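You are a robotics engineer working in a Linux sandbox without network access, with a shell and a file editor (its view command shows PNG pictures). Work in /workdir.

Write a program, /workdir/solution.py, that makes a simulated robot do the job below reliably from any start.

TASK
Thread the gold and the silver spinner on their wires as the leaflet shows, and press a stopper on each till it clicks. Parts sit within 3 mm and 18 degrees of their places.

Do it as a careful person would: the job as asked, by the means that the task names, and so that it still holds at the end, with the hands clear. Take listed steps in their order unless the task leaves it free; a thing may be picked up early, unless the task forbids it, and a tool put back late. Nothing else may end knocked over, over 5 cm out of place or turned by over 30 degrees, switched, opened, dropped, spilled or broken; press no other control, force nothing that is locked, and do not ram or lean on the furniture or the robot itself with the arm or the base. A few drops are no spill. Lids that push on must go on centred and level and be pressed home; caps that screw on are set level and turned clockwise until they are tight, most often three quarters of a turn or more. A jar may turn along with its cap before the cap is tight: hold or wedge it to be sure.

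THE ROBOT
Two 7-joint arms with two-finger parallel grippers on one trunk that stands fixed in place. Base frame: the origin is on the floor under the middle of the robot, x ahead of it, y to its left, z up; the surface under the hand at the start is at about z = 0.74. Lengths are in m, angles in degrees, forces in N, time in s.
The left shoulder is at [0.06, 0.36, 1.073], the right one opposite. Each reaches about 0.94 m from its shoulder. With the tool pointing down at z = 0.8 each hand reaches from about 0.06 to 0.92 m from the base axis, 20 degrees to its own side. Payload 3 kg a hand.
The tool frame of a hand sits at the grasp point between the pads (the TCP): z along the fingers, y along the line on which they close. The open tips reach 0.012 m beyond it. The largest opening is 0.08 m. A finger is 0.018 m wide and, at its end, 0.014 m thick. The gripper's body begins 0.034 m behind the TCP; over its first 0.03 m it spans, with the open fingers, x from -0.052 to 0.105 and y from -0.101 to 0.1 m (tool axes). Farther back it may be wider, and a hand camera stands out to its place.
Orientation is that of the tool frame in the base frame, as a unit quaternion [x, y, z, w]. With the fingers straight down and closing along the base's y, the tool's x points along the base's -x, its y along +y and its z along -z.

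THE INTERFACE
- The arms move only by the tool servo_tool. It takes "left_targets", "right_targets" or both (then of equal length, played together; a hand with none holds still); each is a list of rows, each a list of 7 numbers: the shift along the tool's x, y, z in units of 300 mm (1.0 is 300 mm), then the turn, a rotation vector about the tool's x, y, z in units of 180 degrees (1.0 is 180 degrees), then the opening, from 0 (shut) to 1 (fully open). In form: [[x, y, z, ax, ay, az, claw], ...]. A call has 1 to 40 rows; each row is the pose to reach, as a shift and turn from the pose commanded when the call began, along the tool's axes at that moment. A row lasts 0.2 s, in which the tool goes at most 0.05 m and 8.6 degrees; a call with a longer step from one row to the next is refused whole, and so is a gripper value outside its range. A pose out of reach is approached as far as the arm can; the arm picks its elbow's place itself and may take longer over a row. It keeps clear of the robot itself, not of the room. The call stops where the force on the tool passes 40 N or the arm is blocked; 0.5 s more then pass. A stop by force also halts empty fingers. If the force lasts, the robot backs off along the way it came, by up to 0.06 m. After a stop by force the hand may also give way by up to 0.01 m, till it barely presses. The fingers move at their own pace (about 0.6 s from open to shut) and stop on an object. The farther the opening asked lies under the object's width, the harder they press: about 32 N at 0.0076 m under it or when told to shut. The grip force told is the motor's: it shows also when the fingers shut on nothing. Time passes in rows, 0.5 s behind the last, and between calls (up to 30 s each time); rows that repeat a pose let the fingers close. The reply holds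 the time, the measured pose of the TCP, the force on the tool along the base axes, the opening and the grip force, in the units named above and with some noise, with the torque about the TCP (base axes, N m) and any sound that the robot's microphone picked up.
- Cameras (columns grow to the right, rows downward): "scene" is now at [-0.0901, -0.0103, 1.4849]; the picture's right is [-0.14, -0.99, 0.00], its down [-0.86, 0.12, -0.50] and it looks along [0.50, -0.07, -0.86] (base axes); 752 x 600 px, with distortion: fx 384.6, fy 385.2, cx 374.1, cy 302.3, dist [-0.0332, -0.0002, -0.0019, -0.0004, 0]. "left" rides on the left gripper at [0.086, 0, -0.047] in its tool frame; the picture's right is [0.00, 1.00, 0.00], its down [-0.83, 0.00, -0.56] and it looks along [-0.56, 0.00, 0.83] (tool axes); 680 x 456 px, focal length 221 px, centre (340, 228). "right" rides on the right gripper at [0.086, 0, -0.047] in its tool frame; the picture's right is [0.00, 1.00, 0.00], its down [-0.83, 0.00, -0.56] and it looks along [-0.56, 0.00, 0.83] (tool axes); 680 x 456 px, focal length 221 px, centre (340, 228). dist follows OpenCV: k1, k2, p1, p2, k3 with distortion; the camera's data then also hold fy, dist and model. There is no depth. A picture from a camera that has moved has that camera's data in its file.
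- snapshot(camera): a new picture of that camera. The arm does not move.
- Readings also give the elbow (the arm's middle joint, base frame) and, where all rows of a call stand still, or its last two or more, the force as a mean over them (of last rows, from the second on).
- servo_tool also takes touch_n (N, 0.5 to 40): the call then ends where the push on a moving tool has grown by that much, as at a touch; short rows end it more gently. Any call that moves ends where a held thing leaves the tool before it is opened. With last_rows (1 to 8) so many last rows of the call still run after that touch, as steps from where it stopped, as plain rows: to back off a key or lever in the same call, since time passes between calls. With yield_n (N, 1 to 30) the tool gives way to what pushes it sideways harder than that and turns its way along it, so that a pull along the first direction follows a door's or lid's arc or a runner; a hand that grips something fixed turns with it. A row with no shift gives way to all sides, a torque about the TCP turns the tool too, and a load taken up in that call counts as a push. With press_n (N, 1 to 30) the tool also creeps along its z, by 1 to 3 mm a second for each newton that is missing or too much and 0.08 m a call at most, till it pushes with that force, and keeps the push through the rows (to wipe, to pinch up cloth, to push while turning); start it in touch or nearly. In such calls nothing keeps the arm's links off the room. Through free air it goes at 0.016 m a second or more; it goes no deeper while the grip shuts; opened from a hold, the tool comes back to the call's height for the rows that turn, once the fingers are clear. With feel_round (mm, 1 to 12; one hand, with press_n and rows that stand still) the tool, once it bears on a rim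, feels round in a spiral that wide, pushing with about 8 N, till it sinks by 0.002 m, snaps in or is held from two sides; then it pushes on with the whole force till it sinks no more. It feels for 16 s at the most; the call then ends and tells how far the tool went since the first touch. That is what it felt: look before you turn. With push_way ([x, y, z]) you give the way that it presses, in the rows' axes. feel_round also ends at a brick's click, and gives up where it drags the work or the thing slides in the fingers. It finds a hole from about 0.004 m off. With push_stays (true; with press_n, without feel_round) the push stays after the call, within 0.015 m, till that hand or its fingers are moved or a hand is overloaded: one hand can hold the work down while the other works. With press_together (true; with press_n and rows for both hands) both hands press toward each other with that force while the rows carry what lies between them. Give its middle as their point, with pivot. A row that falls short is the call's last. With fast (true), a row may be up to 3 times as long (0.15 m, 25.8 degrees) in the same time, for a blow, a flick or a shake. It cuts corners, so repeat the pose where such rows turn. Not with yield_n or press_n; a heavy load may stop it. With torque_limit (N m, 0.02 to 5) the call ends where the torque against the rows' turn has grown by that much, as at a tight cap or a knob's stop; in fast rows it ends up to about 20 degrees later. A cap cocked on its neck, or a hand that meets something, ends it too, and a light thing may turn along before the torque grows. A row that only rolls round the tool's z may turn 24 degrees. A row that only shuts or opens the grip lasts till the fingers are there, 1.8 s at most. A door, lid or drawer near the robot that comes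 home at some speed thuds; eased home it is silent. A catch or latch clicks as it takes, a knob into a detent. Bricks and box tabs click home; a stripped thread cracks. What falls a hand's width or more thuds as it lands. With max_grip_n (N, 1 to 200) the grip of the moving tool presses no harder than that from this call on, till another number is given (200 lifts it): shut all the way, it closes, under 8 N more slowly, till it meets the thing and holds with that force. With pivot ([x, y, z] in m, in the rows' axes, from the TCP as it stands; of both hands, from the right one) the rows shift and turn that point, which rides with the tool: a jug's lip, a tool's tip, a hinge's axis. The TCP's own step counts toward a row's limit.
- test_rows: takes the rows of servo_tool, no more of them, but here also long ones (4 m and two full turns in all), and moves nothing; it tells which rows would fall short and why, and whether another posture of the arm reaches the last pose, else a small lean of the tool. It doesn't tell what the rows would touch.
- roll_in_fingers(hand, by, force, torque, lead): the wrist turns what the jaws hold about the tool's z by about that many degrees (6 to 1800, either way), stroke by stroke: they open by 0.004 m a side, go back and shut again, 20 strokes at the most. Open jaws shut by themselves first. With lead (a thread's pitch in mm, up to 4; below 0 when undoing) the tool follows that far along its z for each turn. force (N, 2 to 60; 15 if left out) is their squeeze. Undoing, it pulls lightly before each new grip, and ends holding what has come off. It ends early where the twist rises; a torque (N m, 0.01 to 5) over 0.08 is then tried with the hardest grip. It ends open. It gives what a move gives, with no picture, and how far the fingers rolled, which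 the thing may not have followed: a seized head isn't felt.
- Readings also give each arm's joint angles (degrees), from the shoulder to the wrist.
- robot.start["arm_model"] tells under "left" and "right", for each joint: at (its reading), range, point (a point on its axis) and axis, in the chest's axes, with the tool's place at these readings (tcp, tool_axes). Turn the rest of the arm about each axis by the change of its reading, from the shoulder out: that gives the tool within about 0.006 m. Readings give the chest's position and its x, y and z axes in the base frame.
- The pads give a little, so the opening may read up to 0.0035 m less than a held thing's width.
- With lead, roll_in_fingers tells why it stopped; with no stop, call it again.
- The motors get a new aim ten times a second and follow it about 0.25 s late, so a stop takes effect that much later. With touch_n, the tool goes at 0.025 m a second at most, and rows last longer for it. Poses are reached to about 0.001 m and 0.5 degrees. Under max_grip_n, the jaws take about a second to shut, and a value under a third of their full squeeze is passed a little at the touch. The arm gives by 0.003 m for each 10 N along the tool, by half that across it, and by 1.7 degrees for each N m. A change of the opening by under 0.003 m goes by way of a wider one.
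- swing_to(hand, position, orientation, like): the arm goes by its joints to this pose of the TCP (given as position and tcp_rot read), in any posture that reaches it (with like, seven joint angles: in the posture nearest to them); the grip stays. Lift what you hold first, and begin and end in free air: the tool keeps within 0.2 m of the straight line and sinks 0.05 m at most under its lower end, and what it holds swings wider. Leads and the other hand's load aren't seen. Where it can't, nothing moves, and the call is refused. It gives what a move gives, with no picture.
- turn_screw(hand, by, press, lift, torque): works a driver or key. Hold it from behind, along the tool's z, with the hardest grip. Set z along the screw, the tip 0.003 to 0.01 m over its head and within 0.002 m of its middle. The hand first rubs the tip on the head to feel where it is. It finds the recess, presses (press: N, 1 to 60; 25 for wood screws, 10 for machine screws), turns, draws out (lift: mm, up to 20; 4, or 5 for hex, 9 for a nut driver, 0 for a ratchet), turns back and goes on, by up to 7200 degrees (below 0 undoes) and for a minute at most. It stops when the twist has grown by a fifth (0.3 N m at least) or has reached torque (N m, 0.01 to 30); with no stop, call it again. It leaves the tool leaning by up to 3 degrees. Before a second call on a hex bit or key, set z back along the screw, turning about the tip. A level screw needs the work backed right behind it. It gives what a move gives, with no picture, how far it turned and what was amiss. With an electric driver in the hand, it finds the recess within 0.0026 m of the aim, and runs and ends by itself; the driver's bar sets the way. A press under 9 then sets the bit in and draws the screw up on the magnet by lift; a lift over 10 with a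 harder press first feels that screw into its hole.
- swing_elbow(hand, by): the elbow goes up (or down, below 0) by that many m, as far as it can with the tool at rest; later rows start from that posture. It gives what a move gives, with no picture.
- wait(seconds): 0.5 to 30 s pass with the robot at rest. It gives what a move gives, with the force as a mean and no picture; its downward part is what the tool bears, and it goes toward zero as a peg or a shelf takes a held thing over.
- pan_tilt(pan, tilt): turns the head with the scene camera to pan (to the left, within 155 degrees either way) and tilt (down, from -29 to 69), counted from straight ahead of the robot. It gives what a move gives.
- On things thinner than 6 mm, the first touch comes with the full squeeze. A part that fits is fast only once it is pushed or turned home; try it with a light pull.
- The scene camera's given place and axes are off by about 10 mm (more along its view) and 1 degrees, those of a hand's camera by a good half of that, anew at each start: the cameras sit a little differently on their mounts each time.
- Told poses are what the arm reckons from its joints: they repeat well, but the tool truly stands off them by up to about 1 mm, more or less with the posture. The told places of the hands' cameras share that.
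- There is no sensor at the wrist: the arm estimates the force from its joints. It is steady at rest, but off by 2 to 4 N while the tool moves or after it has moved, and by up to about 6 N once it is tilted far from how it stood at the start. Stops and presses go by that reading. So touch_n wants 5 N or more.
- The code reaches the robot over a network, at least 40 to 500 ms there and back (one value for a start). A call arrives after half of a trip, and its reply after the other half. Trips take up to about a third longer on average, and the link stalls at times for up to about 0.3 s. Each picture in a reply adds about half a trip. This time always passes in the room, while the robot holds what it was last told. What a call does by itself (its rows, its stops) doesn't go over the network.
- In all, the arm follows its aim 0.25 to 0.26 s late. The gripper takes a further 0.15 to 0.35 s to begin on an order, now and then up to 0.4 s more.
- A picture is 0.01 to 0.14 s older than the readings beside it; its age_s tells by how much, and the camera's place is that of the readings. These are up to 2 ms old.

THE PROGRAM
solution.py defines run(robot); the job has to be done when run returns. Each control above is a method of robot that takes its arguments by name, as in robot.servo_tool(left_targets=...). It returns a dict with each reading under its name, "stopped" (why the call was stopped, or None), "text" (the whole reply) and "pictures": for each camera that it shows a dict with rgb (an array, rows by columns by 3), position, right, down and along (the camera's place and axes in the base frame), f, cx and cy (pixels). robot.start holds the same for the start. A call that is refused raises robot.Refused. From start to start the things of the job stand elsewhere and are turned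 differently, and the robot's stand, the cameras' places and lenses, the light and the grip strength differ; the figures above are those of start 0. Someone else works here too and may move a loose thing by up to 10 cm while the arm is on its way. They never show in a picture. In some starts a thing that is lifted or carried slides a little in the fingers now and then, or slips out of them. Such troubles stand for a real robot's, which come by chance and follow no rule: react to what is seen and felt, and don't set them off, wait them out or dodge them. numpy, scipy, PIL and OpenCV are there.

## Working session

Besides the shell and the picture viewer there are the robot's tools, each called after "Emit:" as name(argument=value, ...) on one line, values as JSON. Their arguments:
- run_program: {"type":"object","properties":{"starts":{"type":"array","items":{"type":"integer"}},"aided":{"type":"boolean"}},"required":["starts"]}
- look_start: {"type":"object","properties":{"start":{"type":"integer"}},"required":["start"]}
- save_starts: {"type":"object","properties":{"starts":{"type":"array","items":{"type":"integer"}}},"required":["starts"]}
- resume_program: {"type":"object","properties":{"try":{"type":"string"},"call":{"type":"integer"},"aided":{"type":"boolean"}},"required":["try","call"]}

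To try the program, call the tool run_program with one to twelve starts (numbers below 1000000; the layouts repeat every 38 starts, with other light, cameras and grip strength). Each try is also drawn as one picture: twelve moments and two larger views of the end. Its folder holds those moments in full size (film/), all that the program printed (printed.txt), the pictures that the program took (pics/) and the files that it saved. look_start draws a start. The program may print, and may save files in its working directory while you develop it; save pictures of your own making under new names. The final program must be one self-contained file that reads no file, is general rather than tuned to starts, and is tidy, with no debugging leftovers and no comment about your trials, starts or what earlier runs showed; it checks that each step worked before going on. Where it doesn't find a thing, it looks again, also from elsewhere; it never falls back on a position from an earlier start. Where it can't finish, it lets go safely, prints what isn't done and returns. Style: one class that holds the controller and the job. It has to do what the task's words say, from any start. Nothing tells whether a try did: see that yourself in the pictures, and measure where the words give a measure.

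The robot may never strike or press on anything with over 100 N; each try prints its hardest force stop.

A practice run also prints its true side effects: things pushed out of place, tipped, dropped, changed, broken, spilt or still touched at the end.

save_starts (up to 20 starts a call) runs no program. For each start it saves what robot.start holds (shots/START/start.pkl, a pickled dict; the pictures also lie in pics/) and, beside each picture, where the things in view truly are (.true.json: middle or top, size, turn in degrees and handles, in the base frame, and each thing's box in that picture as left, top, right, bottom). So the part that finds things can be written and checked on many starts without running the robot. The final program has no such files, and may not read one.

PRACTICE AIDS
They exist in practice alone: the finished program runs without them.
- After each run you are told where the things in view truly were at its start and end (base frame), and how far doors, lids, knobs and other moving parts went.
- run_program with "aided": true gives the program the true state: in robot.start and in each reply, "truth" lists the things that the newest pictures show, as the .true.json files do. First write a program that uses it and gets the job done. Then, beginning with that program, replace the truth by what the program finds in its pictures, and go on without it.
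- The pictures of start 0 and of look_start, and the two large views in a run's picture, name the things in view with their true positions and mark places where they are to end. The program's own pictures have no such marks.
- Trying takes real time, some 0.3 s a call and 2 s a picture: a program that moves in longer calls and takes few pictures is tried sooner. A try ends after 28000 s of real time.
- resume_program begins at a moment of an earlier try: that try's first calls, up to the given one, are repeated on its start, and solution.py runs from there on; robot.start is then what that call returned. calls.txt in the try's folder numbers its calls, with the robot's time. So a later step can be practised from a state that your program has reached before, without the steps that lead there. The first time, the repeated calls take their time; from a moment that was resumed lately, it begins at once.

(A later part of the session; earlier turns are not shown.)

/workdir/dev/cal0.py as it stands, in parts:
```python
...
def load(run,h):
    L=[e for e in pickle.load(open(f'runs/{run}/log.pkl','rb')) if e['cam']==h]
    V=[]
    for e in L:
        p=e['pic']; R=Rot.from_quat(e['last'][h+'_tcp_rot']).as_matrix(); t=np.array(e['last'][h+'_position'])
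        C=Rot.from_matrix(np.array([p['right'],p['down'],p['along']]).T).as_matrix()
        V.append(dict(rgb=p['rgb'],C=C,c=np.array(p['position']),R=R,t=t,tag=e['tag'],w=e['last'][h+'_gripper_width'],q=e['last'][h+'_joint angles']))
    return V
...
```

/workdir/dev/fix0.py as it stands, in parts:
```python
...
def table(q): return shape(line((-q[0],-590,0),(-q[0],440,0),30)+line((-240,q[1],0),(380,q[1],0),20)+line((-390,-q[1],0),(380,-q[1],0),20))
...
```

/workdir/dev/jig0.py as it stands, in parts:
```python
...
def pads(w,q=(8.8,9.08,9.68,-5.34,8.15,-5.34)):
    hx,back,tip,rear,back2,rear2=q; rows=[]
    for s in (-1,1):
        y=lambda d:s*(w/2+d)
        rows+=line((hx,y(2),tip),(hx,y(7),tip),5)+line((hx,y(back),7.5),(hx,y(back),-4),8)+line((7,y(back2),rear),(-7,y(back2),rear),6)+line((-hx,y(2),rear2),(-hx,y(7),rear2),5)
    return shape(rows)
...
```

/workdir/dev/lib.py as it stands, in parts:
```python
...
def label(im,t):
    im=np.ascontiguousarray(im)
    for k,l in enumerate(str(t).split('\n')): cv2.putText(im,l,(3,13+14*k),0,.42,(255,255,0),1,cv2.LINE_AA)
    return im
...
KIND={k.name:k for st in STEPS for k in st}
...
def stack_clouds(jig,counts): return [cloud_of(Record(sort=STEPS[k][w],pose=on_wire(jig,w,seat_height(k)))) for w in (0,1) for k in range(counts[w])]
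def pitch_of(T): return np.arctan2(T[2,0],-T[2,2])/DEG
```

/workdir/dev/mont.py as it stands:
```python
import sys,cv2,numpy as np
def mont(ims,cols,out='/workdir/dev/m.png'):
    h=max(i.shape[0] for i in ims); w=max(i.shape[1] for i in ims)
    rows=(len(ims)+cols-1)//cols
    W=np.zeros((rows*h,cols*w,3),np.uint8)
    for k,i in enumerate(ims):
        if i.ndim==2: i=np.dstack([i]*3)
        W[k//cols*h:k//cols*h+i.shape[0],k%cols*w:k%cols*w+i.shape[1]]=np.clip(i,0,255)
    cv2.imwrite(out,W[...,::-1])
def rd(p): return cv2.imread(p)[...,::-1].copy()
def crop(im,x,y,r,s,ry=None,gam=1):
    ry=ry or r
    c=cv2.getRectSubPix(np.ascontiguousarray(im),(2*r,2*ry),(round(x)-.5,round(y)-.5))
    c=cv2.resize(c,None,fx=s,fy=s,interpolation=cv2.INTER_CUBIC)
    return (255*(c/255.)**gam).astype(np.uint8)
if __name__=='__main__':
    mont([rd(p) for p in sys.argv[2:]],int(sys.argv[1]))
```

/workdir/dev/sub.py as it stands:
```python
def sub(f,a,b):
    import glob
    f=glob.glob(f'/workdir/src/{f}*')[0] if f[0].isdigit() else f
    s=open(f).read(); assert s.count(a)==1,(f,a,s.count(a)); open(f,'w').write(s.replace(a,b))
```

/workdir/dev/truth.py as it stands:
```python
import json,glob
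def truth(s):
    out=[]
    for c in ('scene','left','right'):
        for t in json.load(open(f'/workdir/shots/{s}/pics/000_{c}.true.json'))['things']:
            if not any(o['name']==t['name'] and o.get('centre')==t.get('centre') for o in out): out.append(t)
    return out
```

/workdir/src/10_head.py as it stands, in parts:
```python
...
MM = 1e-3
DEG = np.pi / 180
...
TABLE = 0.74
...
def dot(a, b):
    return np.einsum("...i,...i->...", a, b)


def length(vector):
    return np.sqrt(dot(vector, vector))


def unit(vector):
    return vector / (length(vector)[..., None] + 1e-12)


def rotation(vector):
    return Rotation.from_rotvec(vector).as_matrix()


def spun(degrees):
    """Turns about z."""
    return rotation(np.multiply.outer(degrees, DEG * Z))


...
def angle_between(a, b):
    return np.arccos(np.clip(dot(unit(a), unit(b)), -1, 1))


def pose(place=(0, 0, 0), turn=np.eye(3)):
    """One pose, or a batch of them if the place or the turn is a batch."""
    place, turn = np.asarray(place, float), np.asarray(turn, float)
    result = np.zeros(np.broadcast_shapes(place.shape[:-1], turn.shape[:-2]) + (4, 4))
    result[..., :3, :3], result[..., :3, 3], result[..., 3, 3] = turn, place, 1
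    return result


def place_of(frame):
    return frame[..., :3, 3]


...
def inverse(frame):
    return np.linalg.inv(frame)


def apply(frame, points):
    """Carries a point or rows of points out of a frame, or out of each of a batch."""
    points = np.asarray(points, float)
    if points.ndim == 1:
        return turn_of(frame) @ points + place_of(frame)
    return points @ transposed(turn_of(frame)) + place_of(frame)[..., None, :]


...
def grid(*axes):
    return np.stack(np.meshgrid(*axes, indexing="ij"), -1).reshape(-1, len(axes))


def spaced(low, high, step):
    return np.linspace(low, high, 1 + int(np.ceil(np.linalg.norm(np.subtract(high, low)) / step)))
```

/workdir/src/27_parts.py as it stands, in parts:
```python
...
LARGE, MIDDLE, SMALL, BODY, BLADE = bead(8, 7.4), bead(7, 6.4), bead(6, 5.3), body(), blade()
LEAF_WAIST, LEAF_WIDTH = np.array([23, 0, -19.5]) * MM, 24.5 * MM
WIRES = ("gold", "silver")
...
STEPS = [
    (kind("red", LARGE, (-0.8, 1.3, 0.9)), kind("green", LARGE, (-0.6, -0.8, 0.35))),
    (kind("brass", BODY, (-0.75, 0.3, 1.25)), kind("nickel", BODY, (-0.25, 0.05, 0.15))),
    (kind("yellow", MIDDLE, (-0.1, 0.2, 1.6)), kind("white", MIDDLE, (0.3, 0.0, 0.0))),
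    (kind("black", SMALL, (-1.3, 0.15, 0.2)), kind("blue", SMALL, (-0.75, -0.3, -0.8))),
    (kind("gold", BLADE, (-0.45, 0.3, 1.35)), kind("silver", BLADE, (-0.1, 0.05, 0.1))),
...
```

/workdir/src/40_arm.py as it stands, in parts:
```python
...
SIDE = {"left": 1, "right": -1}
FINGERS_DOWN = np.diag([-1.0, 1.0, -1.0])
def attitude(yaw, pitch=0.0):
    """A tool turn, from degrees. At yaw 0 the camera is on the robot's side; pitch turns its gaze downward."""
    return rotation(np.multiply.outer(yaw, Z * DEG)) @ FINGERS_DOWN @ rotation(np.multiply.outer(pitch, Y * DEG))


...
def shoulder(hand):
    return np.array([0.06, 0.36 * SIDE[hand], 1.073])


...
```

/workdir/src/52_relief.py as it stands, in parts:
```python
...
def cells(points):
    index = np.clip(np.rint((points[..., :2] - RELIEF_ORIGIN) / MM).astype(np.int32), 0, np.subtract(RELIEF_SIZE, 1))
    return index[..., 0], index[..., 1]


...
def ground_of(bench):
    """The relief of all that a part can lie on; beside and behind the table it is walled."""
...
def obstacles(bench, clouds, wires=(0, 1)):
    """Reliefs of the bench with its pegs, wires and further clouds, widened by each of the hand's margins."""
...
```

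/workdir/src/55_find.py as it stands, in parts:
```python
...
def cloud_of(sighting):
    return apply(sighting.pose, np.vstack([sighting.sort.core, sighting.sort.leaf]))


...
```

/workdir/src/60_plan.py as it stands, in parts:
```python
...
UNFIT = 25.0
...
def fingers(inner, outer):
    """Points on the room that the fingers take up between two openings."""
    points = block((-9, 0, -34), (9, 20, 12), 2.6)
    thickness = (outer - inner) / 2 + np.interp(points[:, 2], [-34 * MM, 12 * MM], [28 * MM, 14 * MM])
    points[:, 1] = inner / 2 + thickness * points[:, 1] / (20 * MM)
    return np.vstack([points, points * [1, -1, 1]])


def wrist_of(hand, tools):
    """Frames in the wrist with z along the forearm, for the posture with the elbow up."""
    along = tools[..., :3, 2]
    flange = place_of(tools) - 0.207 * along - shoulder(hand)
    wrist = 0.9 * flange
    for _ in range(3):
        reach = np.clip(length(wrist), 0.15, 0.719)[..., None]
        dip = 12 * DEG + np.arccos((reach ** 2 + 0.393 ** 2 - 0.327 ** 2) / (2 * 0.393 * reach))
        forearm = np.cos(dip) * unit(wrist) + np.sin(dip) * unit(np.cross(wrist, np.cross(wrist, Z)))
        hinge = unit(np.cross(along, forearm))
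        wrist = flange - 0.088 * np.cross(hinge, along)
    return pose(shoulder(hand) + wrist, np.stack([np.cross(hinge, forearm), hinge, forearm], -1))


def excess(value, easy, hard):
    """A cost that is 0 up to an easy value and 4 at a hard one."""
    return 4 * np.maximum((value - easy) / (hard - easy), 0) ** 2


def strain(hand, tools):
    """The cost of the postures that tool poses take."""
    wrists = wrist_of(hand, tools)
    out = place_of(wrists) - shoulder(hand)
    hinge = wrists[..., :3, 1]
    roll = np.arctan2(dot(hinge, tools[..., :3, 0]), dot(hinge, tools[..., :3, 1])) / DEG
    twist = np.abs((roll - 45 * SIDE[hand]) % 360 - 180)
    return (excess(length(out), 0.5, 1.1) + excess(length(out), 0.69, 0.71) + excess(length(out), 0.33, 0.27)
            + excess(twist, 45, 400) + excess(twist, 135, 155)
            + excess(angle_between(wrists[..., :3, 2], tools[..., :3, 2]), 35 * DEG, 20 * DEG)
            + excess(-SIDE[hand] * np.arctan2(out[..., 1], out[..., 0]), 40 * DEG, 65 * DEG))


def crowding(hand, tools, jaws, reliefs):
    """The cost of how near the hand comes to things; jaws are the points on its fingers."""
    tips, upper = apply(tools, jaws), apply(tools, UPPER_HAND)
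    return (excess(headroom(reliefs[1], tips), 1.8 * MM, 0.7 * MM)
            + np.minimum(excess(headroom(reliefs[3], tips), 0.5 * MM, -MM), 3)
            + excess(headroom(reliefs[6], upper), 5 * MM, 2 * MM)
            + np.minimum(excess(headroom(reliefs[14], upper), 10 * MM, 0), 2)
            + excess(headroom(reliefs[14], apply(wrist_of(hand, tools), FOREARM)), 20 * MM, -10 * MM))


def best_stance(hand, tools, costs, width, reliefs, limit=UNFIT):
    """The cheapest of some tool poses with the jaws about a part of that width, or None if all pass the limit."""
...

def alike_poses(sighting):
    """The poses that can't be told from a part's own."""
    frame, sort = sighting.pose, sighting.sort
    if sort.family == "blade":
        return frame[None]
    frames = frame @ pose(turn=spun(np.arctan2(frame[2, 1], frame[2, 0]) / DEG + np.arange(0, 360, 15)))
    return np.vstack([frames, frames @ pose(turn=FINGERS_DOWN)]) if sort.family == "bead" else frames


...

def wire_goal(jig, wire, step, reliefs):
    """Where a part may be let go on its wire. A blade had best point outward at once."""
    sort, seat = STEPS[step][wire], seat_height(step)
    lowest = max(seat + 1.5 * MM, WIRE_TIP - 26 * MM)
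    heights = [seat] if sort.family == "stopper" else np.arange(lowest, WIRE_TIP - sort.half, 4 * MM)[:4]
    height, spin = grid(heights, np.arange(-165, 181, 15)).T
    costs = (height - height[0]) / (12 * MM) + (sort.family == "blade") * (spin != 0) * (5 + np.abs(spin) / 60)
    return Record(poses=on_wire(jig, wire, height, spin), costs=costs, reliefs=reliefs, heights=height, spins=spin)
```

Emit:
run_program(starts=[0], aided=true)

```text
start 0: the program ran to its end; ended at 76 s after 272 calls; force stops 0; side effects: none; picture: runs/011_start0/film.png
truly, at the start (base frame, m): spinner jig middle [0.456, -0.042, 0.811], turned -7.0 degrees; red bead middle [0.781, 0.016, 0.747], turned 127.0 degrees; brass spinner body middle [0.765, 0.305, 0.753], turned 5.0 degrees; yellow bead middle [0.684, 0.271, 0.755], turned -96.0 degrees; black bead middle [0.681, 0.143, 0.76], turned 88.0 degrees; gold spinner blade middle [0.462, 0.076, 0.744], turned 75.0 degrees; orange bead middle [0.613, 0.206, 0.76], turned 88.0 degrees; green bead middle [0.757, -0.04, 0.747], turned -20.0 degrees; nickel spinner body middle [0.609, 0.069, 0.753], turned -138.0 degrees; white bead middle [0.605, -0.407, 0.746], turned 70.0 degrees; blue bead middle [0.665, -0.194, 0.76], turned -83.0 degrees; silver spinner blade middle [0.668, -0.095, 0.744], turned 52.0 degrees; pink bead middle [0.602, -0.262, 0.76], turned -83.0 degrees; wire stopper middle [0.498, 0.045, 0.746], turned 5.0 degrees; wire stopper middle [0.754, -0.103, 0.746], turned 172.0 degrees; silver spinner board middle [0.627, -0.259, 0.769], turned -83.0 degrees
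truly, at the end (base frame, m): spinner jig middle [0.456, -0.042, 0.811], turned -7.0 degrees; red bead middle [0.781, 0.016, 0.747], turned 127.0 degrees; brass spinner body middle [0.765, 0.305, 0.753], turned 5.0 degrees; yellow bead middle [0.684, 0.271, 0.755], turned -96.0 degrees; black bead middle [0.681, 0.143, 0.76], turned 88.0 degrees; gold spinner blade middle [0.462, 0.076, 0.744], turned 75.0 degrees; orange bead middle [0.613, 0.206, 0.76], turned 88.0 degrees; green bead middle [0.757, -0.04, 0.747], turned -20.0 degrees; nickel spinner body middle [0.609, 0.069, 0.753], turned -138.0 degrees; white bead middle [0.605, -0.407, 0.746], turned 70.0 degrees; blue bead middle [0.665, -0.194, 0.76], turned -83.0 degrees; silver spinner blade middle [0.668, -0.095, 0.744], turned 52.0 degrees; pink bead middle [0.602, -0.262, 0.76], turned -83.0 degrees; wire stopper middle [0.498, 0.045, 0.746], turned 5.0 degrees; wire stopper middle [0.754, -0.103, 0.746], turned 172.0 degrees; silver spinner board middle [0.627, -0.259, 0.769], turned -83.0 degrees
t': 0, 'foot_top_z': [0.74, 0.799]}]}
0.8899999999999999 3 {'stopped': None, 'text': 'every row is in reach', 'every row is in reach': '', 'truth': [{'name': 'spinner jig', 'centre': [0.456, -0.042, 0.811], 'size': [0.2, 0.075, 0.143], 'yaw': -7.0, 'tilt': 0, 'foot_top_z': [0.74, 0.883]}, {'name': 'red bead', 'centre': [0.781, 0.016, 0.747], 'size': [0.016, 0.016, 0.015], 'yaw': 127.0, 'tilt': 0, 'foot_top_z': [0.74, 0.755]}, {'name': 'brass spinner body', 'centre': [0.765, 0.305, 0.753], 'size': [0.014, 0.014, 0.026], 'yaw': 5.0, 'tilt': 0, 'foot_top_z': [0.74, 0.766]}, {'name': 'yellow bead', 'centre': [0.684, 0.271, 0.755], 'size': [0.014, 0.014, 0.013], 'yaw': -96.0, 'tilt': 0, 'foot_top_z': [0.749, 0.762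]}, {'name': 'black bead', 'centre': [0.681, 0.143, 0.76], 'size': [0.012, 0.012, 0.01], 'yaw': 88.0, 'tilt': 0, 'foot_top_z': [0.755, 0.765]}, {'name': 'gold spinner blade', 'centre': [0.462, 0.076, 0.744], 'size': [0.035, 0.024, 0.04], 'yaw': 75.0, 'tilt': 40, 'foot_top_z': [0.718, 0.771]}, {'name': 'orange bead', 'centre': [0.613, 0.206, 0.76], 'size': [0.012, 0.012, 0.01], 'yaw': 88.0, 'tilt': 0, 'foot_top_z': [0.755, 0.765]}, {'name': 'green bead', 'centre': [0.757, -0.04, 0.747], 'size': [0.016, 0.016, 0.015], 'yaw': -20.0, 'tilt': 0, 'foot_top_z': [0.74, 0.755]}, {'name': 'nickel spinner body', 'centre': [0.609, 0.069, 0.753], 'size': [0.014, 0.014, 0.026], 'yaw': -138.0, 'tilt': 0, 'foot_top_z': [0.74, 0.766]}, {'name': 'white bead', 'centre': [0.605, -0.407, 0.746], 'size': [0.014, 0.014, 0.013], 'yaw': 70.0, 'tilt': 0, 'foot_top_z': [0.74, 0.753]}, {'name': 'blue bead', 'centre': [0.665, -0.194, 0.76], 'size': [0.012, 0.012, 0.01], 'yaw': -83.0, 'tilt': 0, 'foot_top_z': [0.755, 0.765]}, {'name': 'silver spinner blade', 'centre': [0.668, -0.095, 0.744], 'size': [0.035, 0.024, 0.04], 'yaw': 52.0, 'tilt': 40, 'foot_top_z': [0.718, 0.771]}, {'name': 'pink bead', 'centre': [0.602, -0.262, 0.76], 'size': [0.012, 0.012, 0.01], 'yaw': -83.0, 'tilt': 0, 'foot_top_z': [0.755, 0.765]}, {'name': 'wire stopper', 'centre': [0.498, 0.045, 0.746], 'size': [0.012, 0.012, 0.013], 'yaw': 5.0, 'tilt': 0, 'foot_top_z': [0.74, 0.753]}, {'name': 'wire stopper', 'centre': [0.754, -0.103, 0.746], 'size': [0.012, 0.012, 0.013], 'yaw': 172.0, 'tilt': 0, 'foot_top_z': [0.74, 0.753]}, {'name': 'silver spinner board', 'centre': [0.627, -0.259, 0.769], 'size': [0.2, 0.18, 0.059], 'yaw': -83.0, 'tilt': 0, 'foot_top_z': [0.74, 0.799]}]}
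2.6033103466033936
128.23353147506714
```

```bash
cd /workdir; export OMP_NUM_THREADS=1; python - <<'E'
exec(open('/workdir/dev/lib.py').read())
L=pickle.load(open('runs/011_start0/log.pkl','rb'))
for G,n,r in L[:11]: print('%.2f'%(G[0,3]-.06),round(pitch_of(G)),r['text'][:330])
import collections
ok=[];bad=[]
for G,n,r in L[11:]:
    W=wrist_of('right',G); h=W[:3,1]; out=place_of(W)-shoulder('right'); roll=np.arctan2(dot(h,G[:3,0]),dot(h,G[:3,1]))/DEG; n0=unit(np.cross(out,Z))
    row=(length(out),np.arctan2(dot(np.cross(n0,h),W[:3,2]),dot(n0,h))/DEG,angle_between(W[:3,2],G[:3,2])/DEG,(roll+45)%360-180,strain('right',G))
    (ok if r['text'].startswith('every') else bad).append(row)
    if not r['text'].startswith('every') and row[-1]<6: print(np.array(row),n,r['text'][:90])
ok=np.array(ok);bad=np.array(bad); print(len(ok),len(bad),(ok[:,-1]>6).sum(),(bad[:,-1]>6).sum()); print(ok[(ok[:,-1]>6)|(abs(ok[:,1])>140)][:30])
E
```

```text
0.78 0 every row is in reach
0.79 0 every row is in reach
0.80 0 every row is in reach
0.86 -30 every row is in reach
0.87 -30 every row is in reach
0.88 -30 right hand would fall short: row 3 (row 3: the arm is stretched; short by 0.014 m and 0.0 degrees; no clear posture reaches the last pose from here)
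0.89 -30 right hand would fall short: row 3 (row 3: the arm is stretched; short by 0.06 m and 0.0 degrees; no clear posture reaches the last pose from here)
0.86 -45 every row is in reach
0.87 -45 every row is in reach
0.88 -45 every row is in reach
0.89 -45 every row is in reach
[  0.5   84.26  21.27 110.57   3.49] 12 right hand would fall short: row 9 (row 9: joint 7 at its end (1 is at the shoulder); shor
[  0.44 154.7   69.    52.88   0.  ] 14 right hand would fall short: row 11, 12, 13, 14 (row 11: joint 6, 7 at its end (1 is at th
[  0.52  87.8   29.19 101.87   0.78] 14 right hand would fall short: row 9, 10, 11 (row 9: joint 7 at its end (1 is at the shoulde
[   0.52 -179.74   23.47   45.89    2.37] 12 right hand would fall short: row 10, 11 (row 10: joint 7 at its end (1 is at the shoulder)
[  0.44 120.67  46.    70.5    0.02] 15 right hand would fall short: row 10, 11 (row 10: joint 7 at its end (1 is at the shoulder)
[  0.65  86.97  39.94 107.23   0.37] 14 right hand would fall short: row 9, 10, 11 (row 9: joint 7 at its end (1 is at the shoulde
[  0.48 178.82  44.23  45.59   0.  ] 13 right hand would fall short: row 12, 13 (row 12: joint 5 at its end (1 is at the shoulder)
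[  0.45 171.25  35.34  49.63   0.  ] 12 right hand would fall short: row 12 (row 12: joint 5 at its end (1 is at the shoulder); sh
[  0.29 144.05  85.62  46.07   1.96] 14 right hand would fall short: row 11, 12, 13, 14 (row 11: joint 6, 7 at its end (1 is at th
[   0.33 -171.88   46.77 -137.85    0.35] 5 right hand would fall short: row 5 (row 5: joint 2, 5 at its end (1 is at the shoulder); s
[   0.61  -13.7    89.9  -150.63    2.93] 13 right hand would fall short: row 10, 11, 12 (row 10: joint 2, 7 at its end (1 is at the sh
[   0.33 -163.82   72.83 -137.74    0.35] 5 right hand would fall short: row 4, 5 (row 4: joint 2, 5 at its end (1 is at the shoulder)
[   0.31 -176.99   46.08 -136.02    0.61] 5 right hand would fall short: row 5 (row 5: joint 5 at its end (1 is at the shoulder); shor
[  0.61  93.34  35.62 101.4    0.23] 14 right hand would fall short: row 10, 11 (row 10: joint 7 at its end (1 is at the shoulder)
[   0.65   13.57  133.89 -125.6     0.45] 13 right hand would fall short: row 13 (row 13: joint 2, 7 at its end (1 is at the shoulder);
[   0.48 -173.7    39.1    41.67    0.01] 13 right hand would fall short: row 13 (row 13: joint 2, 5 at its end (1 is at the shoulder);
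[   0.39 -132.6    74.46   34.8     0.62] 12 right hand would fall short: row 11, 12 (row 11: joint 5 at its end (1 is at the shoulder)
[   0.69   20.44  111.14 -113.01    0.53] 12 right hand would fall short: row 11, 12 (row 11: joint 2, 7 at its end (1 is at the should
[  0.5  178.45  55.2   45.71   0.  ] 13 right hand would fall short: row 11, 12, 13 (row 11: joint 6 at its end (1 is at the shoul
[   0.5  -120.77   78.29 -154.48    4.18] 6 right hand would fall short: row 6 (row 6: joint 5, 7 at its end (1 is at the shoulder); s
[  0.3  179.95  78.6   45.01   0.88] 13 right hand would fall short: row 11, 12, 13 (row 11: joint 6 at its end (1 is at the shoul
[   0.45 -165.58   59.6  -140.44    1.13] 6 right hand would fall short: row 5, 6 (row 5: the arm would meet the robot's body; short b
[   0.66    7.92  111.74 -127.11    0.51] 12 right hand would fall short: row 10, 11, 12 (row 10: joint 2, 7 at its end (1 is at the sh
[  0.33 141.89  65.47  53.08   0.01] 13 right hand would fall short: row 11, 12, 13 (row 11: joint 6, 7 at its end (1 is at the sh
161 99 38 75
[[   0.42  153.79   63.68 -126.56    0.27]
 [   0.66  -68.46   78.52  173.59   17.72]
 [   0.65  165.73    9.3  -121.35   12.17]
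 [   0.57  -55.31   55.03  170.05   12.83]
 [   0.42  158.2    80.23   49.89    0.04]
 [   0.51 -144.98   23.77   21.97    2.29]
 [   0.41  129.25   13.45 -100.89    8.35]
 [   0.62  -68.63   95.72 -172.9    15.04]
 [   0.69 -103.21   77.3   176.23   18.05]
 [   0.69  142.81   15.39 -106.79    7.36]
 [   0.64  -63.61   68.35  171.47   14.01]
 [   0.43  -83.61   75.78 -157.38    6.38]
 [   0.47  -60.79   12.19  126.52    9.46]
 [   0.58 -101.03   47.42 -178.06   19.16]
 [   0.54  -40.31   83.42 -164.27    9.04]
 [   0.55  -74.29   98.78 -162.63    8.11]
 [   0.54  -54.23   99.91 -160.27    6.83]
 [   0.71  -38.13   96.2   172.96   20.15]
 [   0.59  -25.79   73.34 -170.39   13.14]
 [   0.72   32.92   97.01  -83.15    7.56]
 [   0.65  -77.02   61.9   169.42   12.98]
 [   0.49 -108.02   59.99 -162.89    8.22]
 [   0.38 -146.18   33.     28.49    0.07]
 [   0.53  -28.29   63.97 -171.78   14.05]
 [   0.47 -119.32   26.78 -171.3    14.88]
 [   0.37  -77.04   32.45  177.22   18.49]
 [   0.55  149.97   45.78 -118.45    0.19]
 [   0.72   28.11  131.19   73.56    8.38]
 [   0.52  157.82   60.69 -125.08    0.21]
 [   0.54 -107.16   72.43 -163.94    8.88]]
```

```bash
cd /workdir; export OMP_NUM_THREADS=1; python - <<'E'
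exec(open('dev/sub.py').read())
s=open('src/60_plan.py').read()
a=s.index('def wrist_of'); b=s.index('def crowding'); c=s.index('def alike_poses'); d=s.index('def wire_goal')
s=s[:a]+'''def wrist_of(hand, tools):
    """Frames in the wrist, with y along its hinge and z along the forearm, for the posture with the elbow up."""
    along = tools[..., :3, 2]
    flange = place_of(tools) - 0.207 * along - shoulder(hand)
    wrist = 0.9 * flange
    for _ in range(3):
        reach, level = np.clip(length(wrist), 0.15, 0.719)[..., None], unit(np.cross(wrist, Z))
        dip = 12 * DEG + np.arccos((reach ** 2 + 0.393 ** 2 - 0.327 ** 2) / (2 * 0.393 * reach))
        forearm = np.cos(dip) * unit(wrist) + np.sin(dip) * np.cross(unit(wrist), level)
        straight = np.interp(dot(along, forearm), [0.6, 0.85], [0, 0.5])[..., None]
        offset = unit(np.cross(np.cross(along, forearm) + straight * level, along))
        wrist = flange - 0.088 * offset
    hinge = np.cross(along, offset)
    return pose(shoulder(hand) + wrist, np.stack([np.cross(hinge, forearm), hinge, forearm], -1))


def excess(value, easy, hard):
    """A cost that is 0 up to an easy value and 4 at a hard one."""
    return 4 * np.maximum((value - easy) / (hard - easy), 0) ** 2


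def strain(hand, tools):
    """The cost of the postures that tool poses take."""
    wrists = wrist_of(hand, tools)
    out, hinge = place_of(wrists) - shoulder(hand), wrists[..., :3, 1]
    roll = np.arctan2(dot(hinge, tools[..., :3, 0]), dot(hinge, tools[..., :3, 1])) / DEG
    twist = np.abs((roll - 45 * SIDE[hand]) % 360 - 180)
    return (excess(length(out), 0.5, 1.1) + excess(length(out), 0.695, 0.717) + excess(length(out), 0.35, 0.27)
            + excess(twist, 45, 400) + excess(twist, 125, 152)
            + excess(angle_between(hinge, np.cross(out, Z)), 70 * DEG, 125 * DEG)
            + excess(angle_between(wrists[..., :3, 2], tools[..., :3, 2]), 35 * DEG, -25 * DEG)
            + excess(-SIDE[hand] * np.arctan2(out[..., 1], out[..., 0]), 40 * DEG, 65 * DEG))


'''+s[b:c]+'''def hold(poses, width, waist=0.0, leaf=np.empty((0, 3))):
    """A way to hold a part: the poses that it can be taken to have, and its width between the pads."""
    spins = [0] if len(poses) > 1 else np.add.outer([0, 180], spaced(-40, 40, 10)).ravel()
    return Record(poses=poses, spins=spins, width=width, waist=waist, leaf=leaf)


def spun_round(frame):
    """A frame turned about its z in even steps, beginning with its y level."""
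    return frame @ pose(turn=spun(np.arctan2(frame[2, 1], frame[2, 0]) / DEG + np.arange(0, 360, 15)))


def true_hold(sighting):
    """The hold across the bore, which threading needs."""
    sort = sighting.sort
    frames = sighting.pose[None] if sort.family == "blade" else spun_round(sighting.pose)
    if sort.family == "bead":
        frames = np.vstack([frames, frames @ pose(turn=FINGERS_DOWN)])
    return hold(frames, 2 * sort.radius, sort.waist, sort.leaf)


def rough_holds(sighting):
    """Holds that are only good for laying a part elsewhere; their poses are upright, whatever the part's is."""
    sort, frame = sighting.sort, true_hold(sighting).poses[0]
    level = spun(np.arctan2(-frame[0, 1], frame[1, 1]) / DEG)
    middle = pose(apply(frame, sort.waist * Z), level)
    if sort.family in ("bead", "stopper"):
        return [hold(spun_round(middle), 2 * sort.extent)]
    holds = [hold(middle[None], 2 * sort.radius + 2 * MM, leaf=apply(inverse(middle) @ frame, sort.leaf))]
    return holds + [hold(pose([apply(frame, LEAF_WAIST)], level), LEAF_WIDTH)] * (sort.family == "blade")


def pinches(leaf, grip):
    x, y, z = apply(inverse(grip), leaf).T
    return np.any((np.abs(x) < 9.5 * MM) & (z < 12.5 * MM) & (np.abs(y) > 3.5 * MM))


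def lean_of(tools):
    return angle_between(tools[..., :3, 2], -Z) / DEG


def plan_carry(holds, reliefs, goal, aversion):
    """The best hand and grip to bring a part from among the reliefs to one of a goal's poses, or None.

    A goal has poses, their costs and its own reliefs; aversion(hand, tools) gives further costs.
    """
    offsets = grid(spaced(-6, 6, 1.5), [0], spaced(3, 9, 1))
    offset_costs = (offsets[:, 0] / 4) ** 2 + ((offsets[:, 2] - 4) / 3.5) ** 2
    best, limit = None, UNFIT
    for held, hand in itertools.product(holds, sorted(SIDE, key=lambda hand: -SIDE[hand] * holds[0].poses[0, 1, 3])):
        spin, pitch = grid(held.spins, spaced(-100, 100, 10)).T
        grips = pose(held.waist * Z, attitude(spin, pitch))
        grip_costs = np.add.outer(6 * np.sin(spin * DEG) ** 2, offset_costs)
        picks, places = held.poses @ grips[:, None], goal.poses @ grips[:, None]
        pick_costs = (strain(hand, picks) + aversion(hand, picks) + excess(lean_of(picks), 42, 55)
                      + excess(np.abs(picks[..., 2, 1]), 0, 0.4))
        place_costs = strain(hand, places) + aversion(hand, places) + excess(lean_of(places), 0, 110) + goal.costs
        bounds = grip_costs + (pick_costs.min(1) + place_costs.min(1))[:, None]
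        for g, k in zip(*np.unravel_index(np.argsort(bounds, axis=None), bounds.shape)):
            if bounds[g, k] >= limit:
                break
            grip, spare = grips[g] @ pose(-offsets[k] * MM), limit - grip_costs[g, k]
            if pinches(held.leaf, grip):
                continue
            pick = best_stance(hand, held.poses @ grip, pick_costs[g], held.width, reliefs, spare - place_costs[g].min())
            place = pick and best_stance(hand, goal.poses @ grip, place_costs[g], held.width, goal.reliefs,
                                         spare - pick.cost)
            if place:
                limit = grip_costs[g, k] + pick.cost + place.cost
                best = Record(hand=hand, grip=grip, width=held.width, pick=pick, place=place, cost=limit)
    return best


'''+s[d:]+'''def table_goal(bench, reliefs, near, height, tilt):
    """Poses at that height and tilt over a free patch of the table, in easy reach and not far from a place."""
    room = cv2.distanceTransform(np.uint8(reliefs[1] == 0), cv2.DIST_L2, 5) * MM
    spots = grid(spaced(max(0.42, bench.table[0, 3] - 0.3), 0.68, 0.01), spaced(-0.35, 0.25, 0.01), [TABLE + height])
    spot = spots[np.argmax(np.minimum(room[cells(spots)], 0.08) - 0.05 * length(spots - near))]
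    return Record(poses=pose(spot, spun(np.arange(0, 360, 15)) @ rotation(tilt * DEG * Y)), costs=0, reliefs=reliefs)


'''
s=s.replace('1.8 * MM, 0.7 * MM','1.6 * MM, 0.4 * MM')
open('src/60_plan.py','w').write(s)
sub('27','np.array([23, 0, -19.5])','np.array([22, 0, -20.7])')
E
cat >> dev/lib.py <<'E'
def describe(p): return 'NONE' if not p else '%s c%.1f(%.1f,%.1f) p%d>%d w%d o%s'%(p.hand[0],p.cost,p.pick.cost,p.place.cost,round(pitch_of(p.pick.tool)),round(pitch_of(p.place.tool)),p.width*1e3,np.rint(place_of(inverse(p.grip))[::2]*1e3))
E
cat > dev/plan0.py <<'E'
exec(open('/workdir/dev/lib.py').read())
for s in eval(sys.argv[1]):
    b=pickle.load(open('dev/bench9.pkl','rb'))[s]; b.ground=ground_of(b); L=[Record(sort=KIND[n],pose=P) for n,P in pickle.load(open('dev/loose9.pkl','rb'))[s]]; counts=[0,0]; o=[]; t00=time.time()
    for step in range(7):
        for w in (0,1):
            t0=time.time(); f=[f for f in L if f.sort is STEPS[step][w]][0]; L=[g for g in L if g is not f]
            C=[cloud_of(g) for g in L]+stack_clouds(b.jig,counts); R=obstacles(b,C)
            G=wire_goal(b.jig,w,step,obstacles(b,C,[1-w])); p=plan_carry([true_hold(f)],R,G,lambda h,t:0); counts[w]+=1
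            if not p or p.cost>9 or p.pick.cost>5:
                o.append('%s %s sp%d %.0fs'%(f.sort.name,describe(p),p and G.spins[p.place.index] or 0,time.time()-t0))
                if not p or p.pick.cost>5: o[-1]+=' ROUGH '+describe(plan_carry(rough_holds(f),R,table_goal(b,R,place_of(f.pose),.02,0),lambda h,t:0))
    print(s,'%.0fs'%(time.time()-t00),*o,sep='\n   ',flush=True)
E
(timeout 400 python dev/plan0.py 'S12[:6]' > /tmp/a.txt 2>&1 & timeout 400 python dev/plan0.py 'S12[6:]' > /tmp/b.txt 2>&1; wait); cat /tmp/a.txt /tmp/b.txt
```

```text
0
   44s
3
   60s
   nickel body r c9.2(2.1,5.9) p0>-90 w13 o[-5.  8.] sp90 5s
   gold blade NONE sp0 0s ROUGH l c11.7(7.4,0.5) p40>40 w9 o[-6.  4.]
   silver blade r c15.6(5.9,7.0) p-1>30 w7 o[-3.  9.] sp75 8s ROUGH r c2.6(0.1,0.3) p0>0 w9 o[2. 9.]
4
   138s
   yellow bead l c9.3(4.5,1.2) p40>40 w14 o[-6.  8.] sp135 4s
   gold blade NONE sp0 7s ROUGH r c8.2(1.2,0.2) p-10>-10 w9 o[-6.  9.]
   silver blade NONE sp0 7s ROUGH r c6.3(0.5,0.0) p10>10 w24 o[-5.  9.]
   grey stopper l c15.0(2.8,8.9) p10>100 w12 o[-5.  9.] sp75 1s
6
   82s
   gold blade l c9.9(3.9,1.7) p8>50 w7 o[-6.  9.] sp0 1s
   silver blade NONE sp0 0s ROUGH NONE
   grey stopper l c10.1(0.9,4.8) p40>-50 w12 o[-6.  9.] sp-30 8s
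   grey stopper r c19.8(3.0,13.3) p0>-90 w12 o[6. 8.] sp-90 3s
15
   36s
   gold blade NONE sp0 0s ROUGH l c10.7(3.6,0.3) p30>30 w24 o[-6.  9.]
16
   37s
   red bead l c12.4(9.5,0.3) p20>20 w16 o[-3.  9.] sp-135 3s ROUGH l c12.2(9.5,0.1) p20>20 w16 o[-3.  9.]
21
   69s
   silver blade NONE sp0 2s ROUGH NONE
22
   129s
   gold blade NONE sp0 2s ROUGH l c16.8(10.9,0.0) p10>10 w9 o[6. 9.]
   silver blade NONE sp0 3s ROUGH NONE
25
   49s
   gold blade l c17.1(4.7,8.2) p-2>50 w7 o[-6.  9.] sp90 3s
   grey stopper r c19.1(10.2,4.6) p10>100 w12 o[-6.  9.] sp-60 1s ROUGH r c7.3(2.8,0.2) p-20>-20 w17 o[6. 9.]
```

```bash
cd /workdir; export OMP_NUM_THREADS=1; cat >> dev/lib.py <<'E'
def topview(b,L,f,r=60,tool=None,op=None,txt=''):
    R=obstacles(b,[cloud_of(g) for g in L if g is not f])[1]; im=cv2.applyColorMap(np.uint8(np.minimum(np.sqrt(R.astype(float))*25,255)),cv2.COLORMAP_BONE)[...,::-1].copy()
    im[cells(cloud_of(f))]=(255,200,0); im[cells(apply(f.pose,f.sort.core))]=(255,0,0)
    if tool is not None: p=fingers(op,op); im[cells(apply(tool,p[p[:,2]>0]))]=(0,255,0)
    c=cells(place_of(f.pose)); return label(cv2.resize(im[c[0]-r:c[0]+r,c[1]-r:c[1]+r][::-1,::-1],(240,240),interpolation=0),txt)
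def case(s):
    b=pickle.load(open('dev/bench9.pkl','rb'))[s]; b.ground=ground_of(b); return b,[Record(sort=KIND[n],pose=P) for n,P in pickle.load(open('dev/loose9.pkl','rb'))[s]]
E
python - <<'E'
exec(open('/workdir/dev/lib.py').read())
ims=[]
for s,n in [(3,'silver'),(4,'gold'),(4,'silver'),(6,'silver'),(7,'gold'),(21,'silver'),(22,'gold'),(22,'silver'),(25,'gold'),(29,'gold'),(29,'silver'),(16,'red'),(16,'silver'),(6,'gold'),(4,'yellow')]:
    b,L=case(s); f=[f for f in L if f.sort.name.startswith(n)][0]; ims.append(topview(b,L,f,txt='%d %s'%(s,n)))
mont(ims,5)
t0=time.time(); R=obstacles(b,[]); print(time.time()-t0,len(UPPER_HAND),len(FOREARM),len(fingers(0,.02)))
T=pose([.6,0,.8],attitude(np.arange(24)*15.)); t0=time.time(); crowding('left',T,fingers(0,.02),R); print(time.time()-t0)
E
```

```text
0.028426170349121094 1560 442 1308
0.005831241607666016
```

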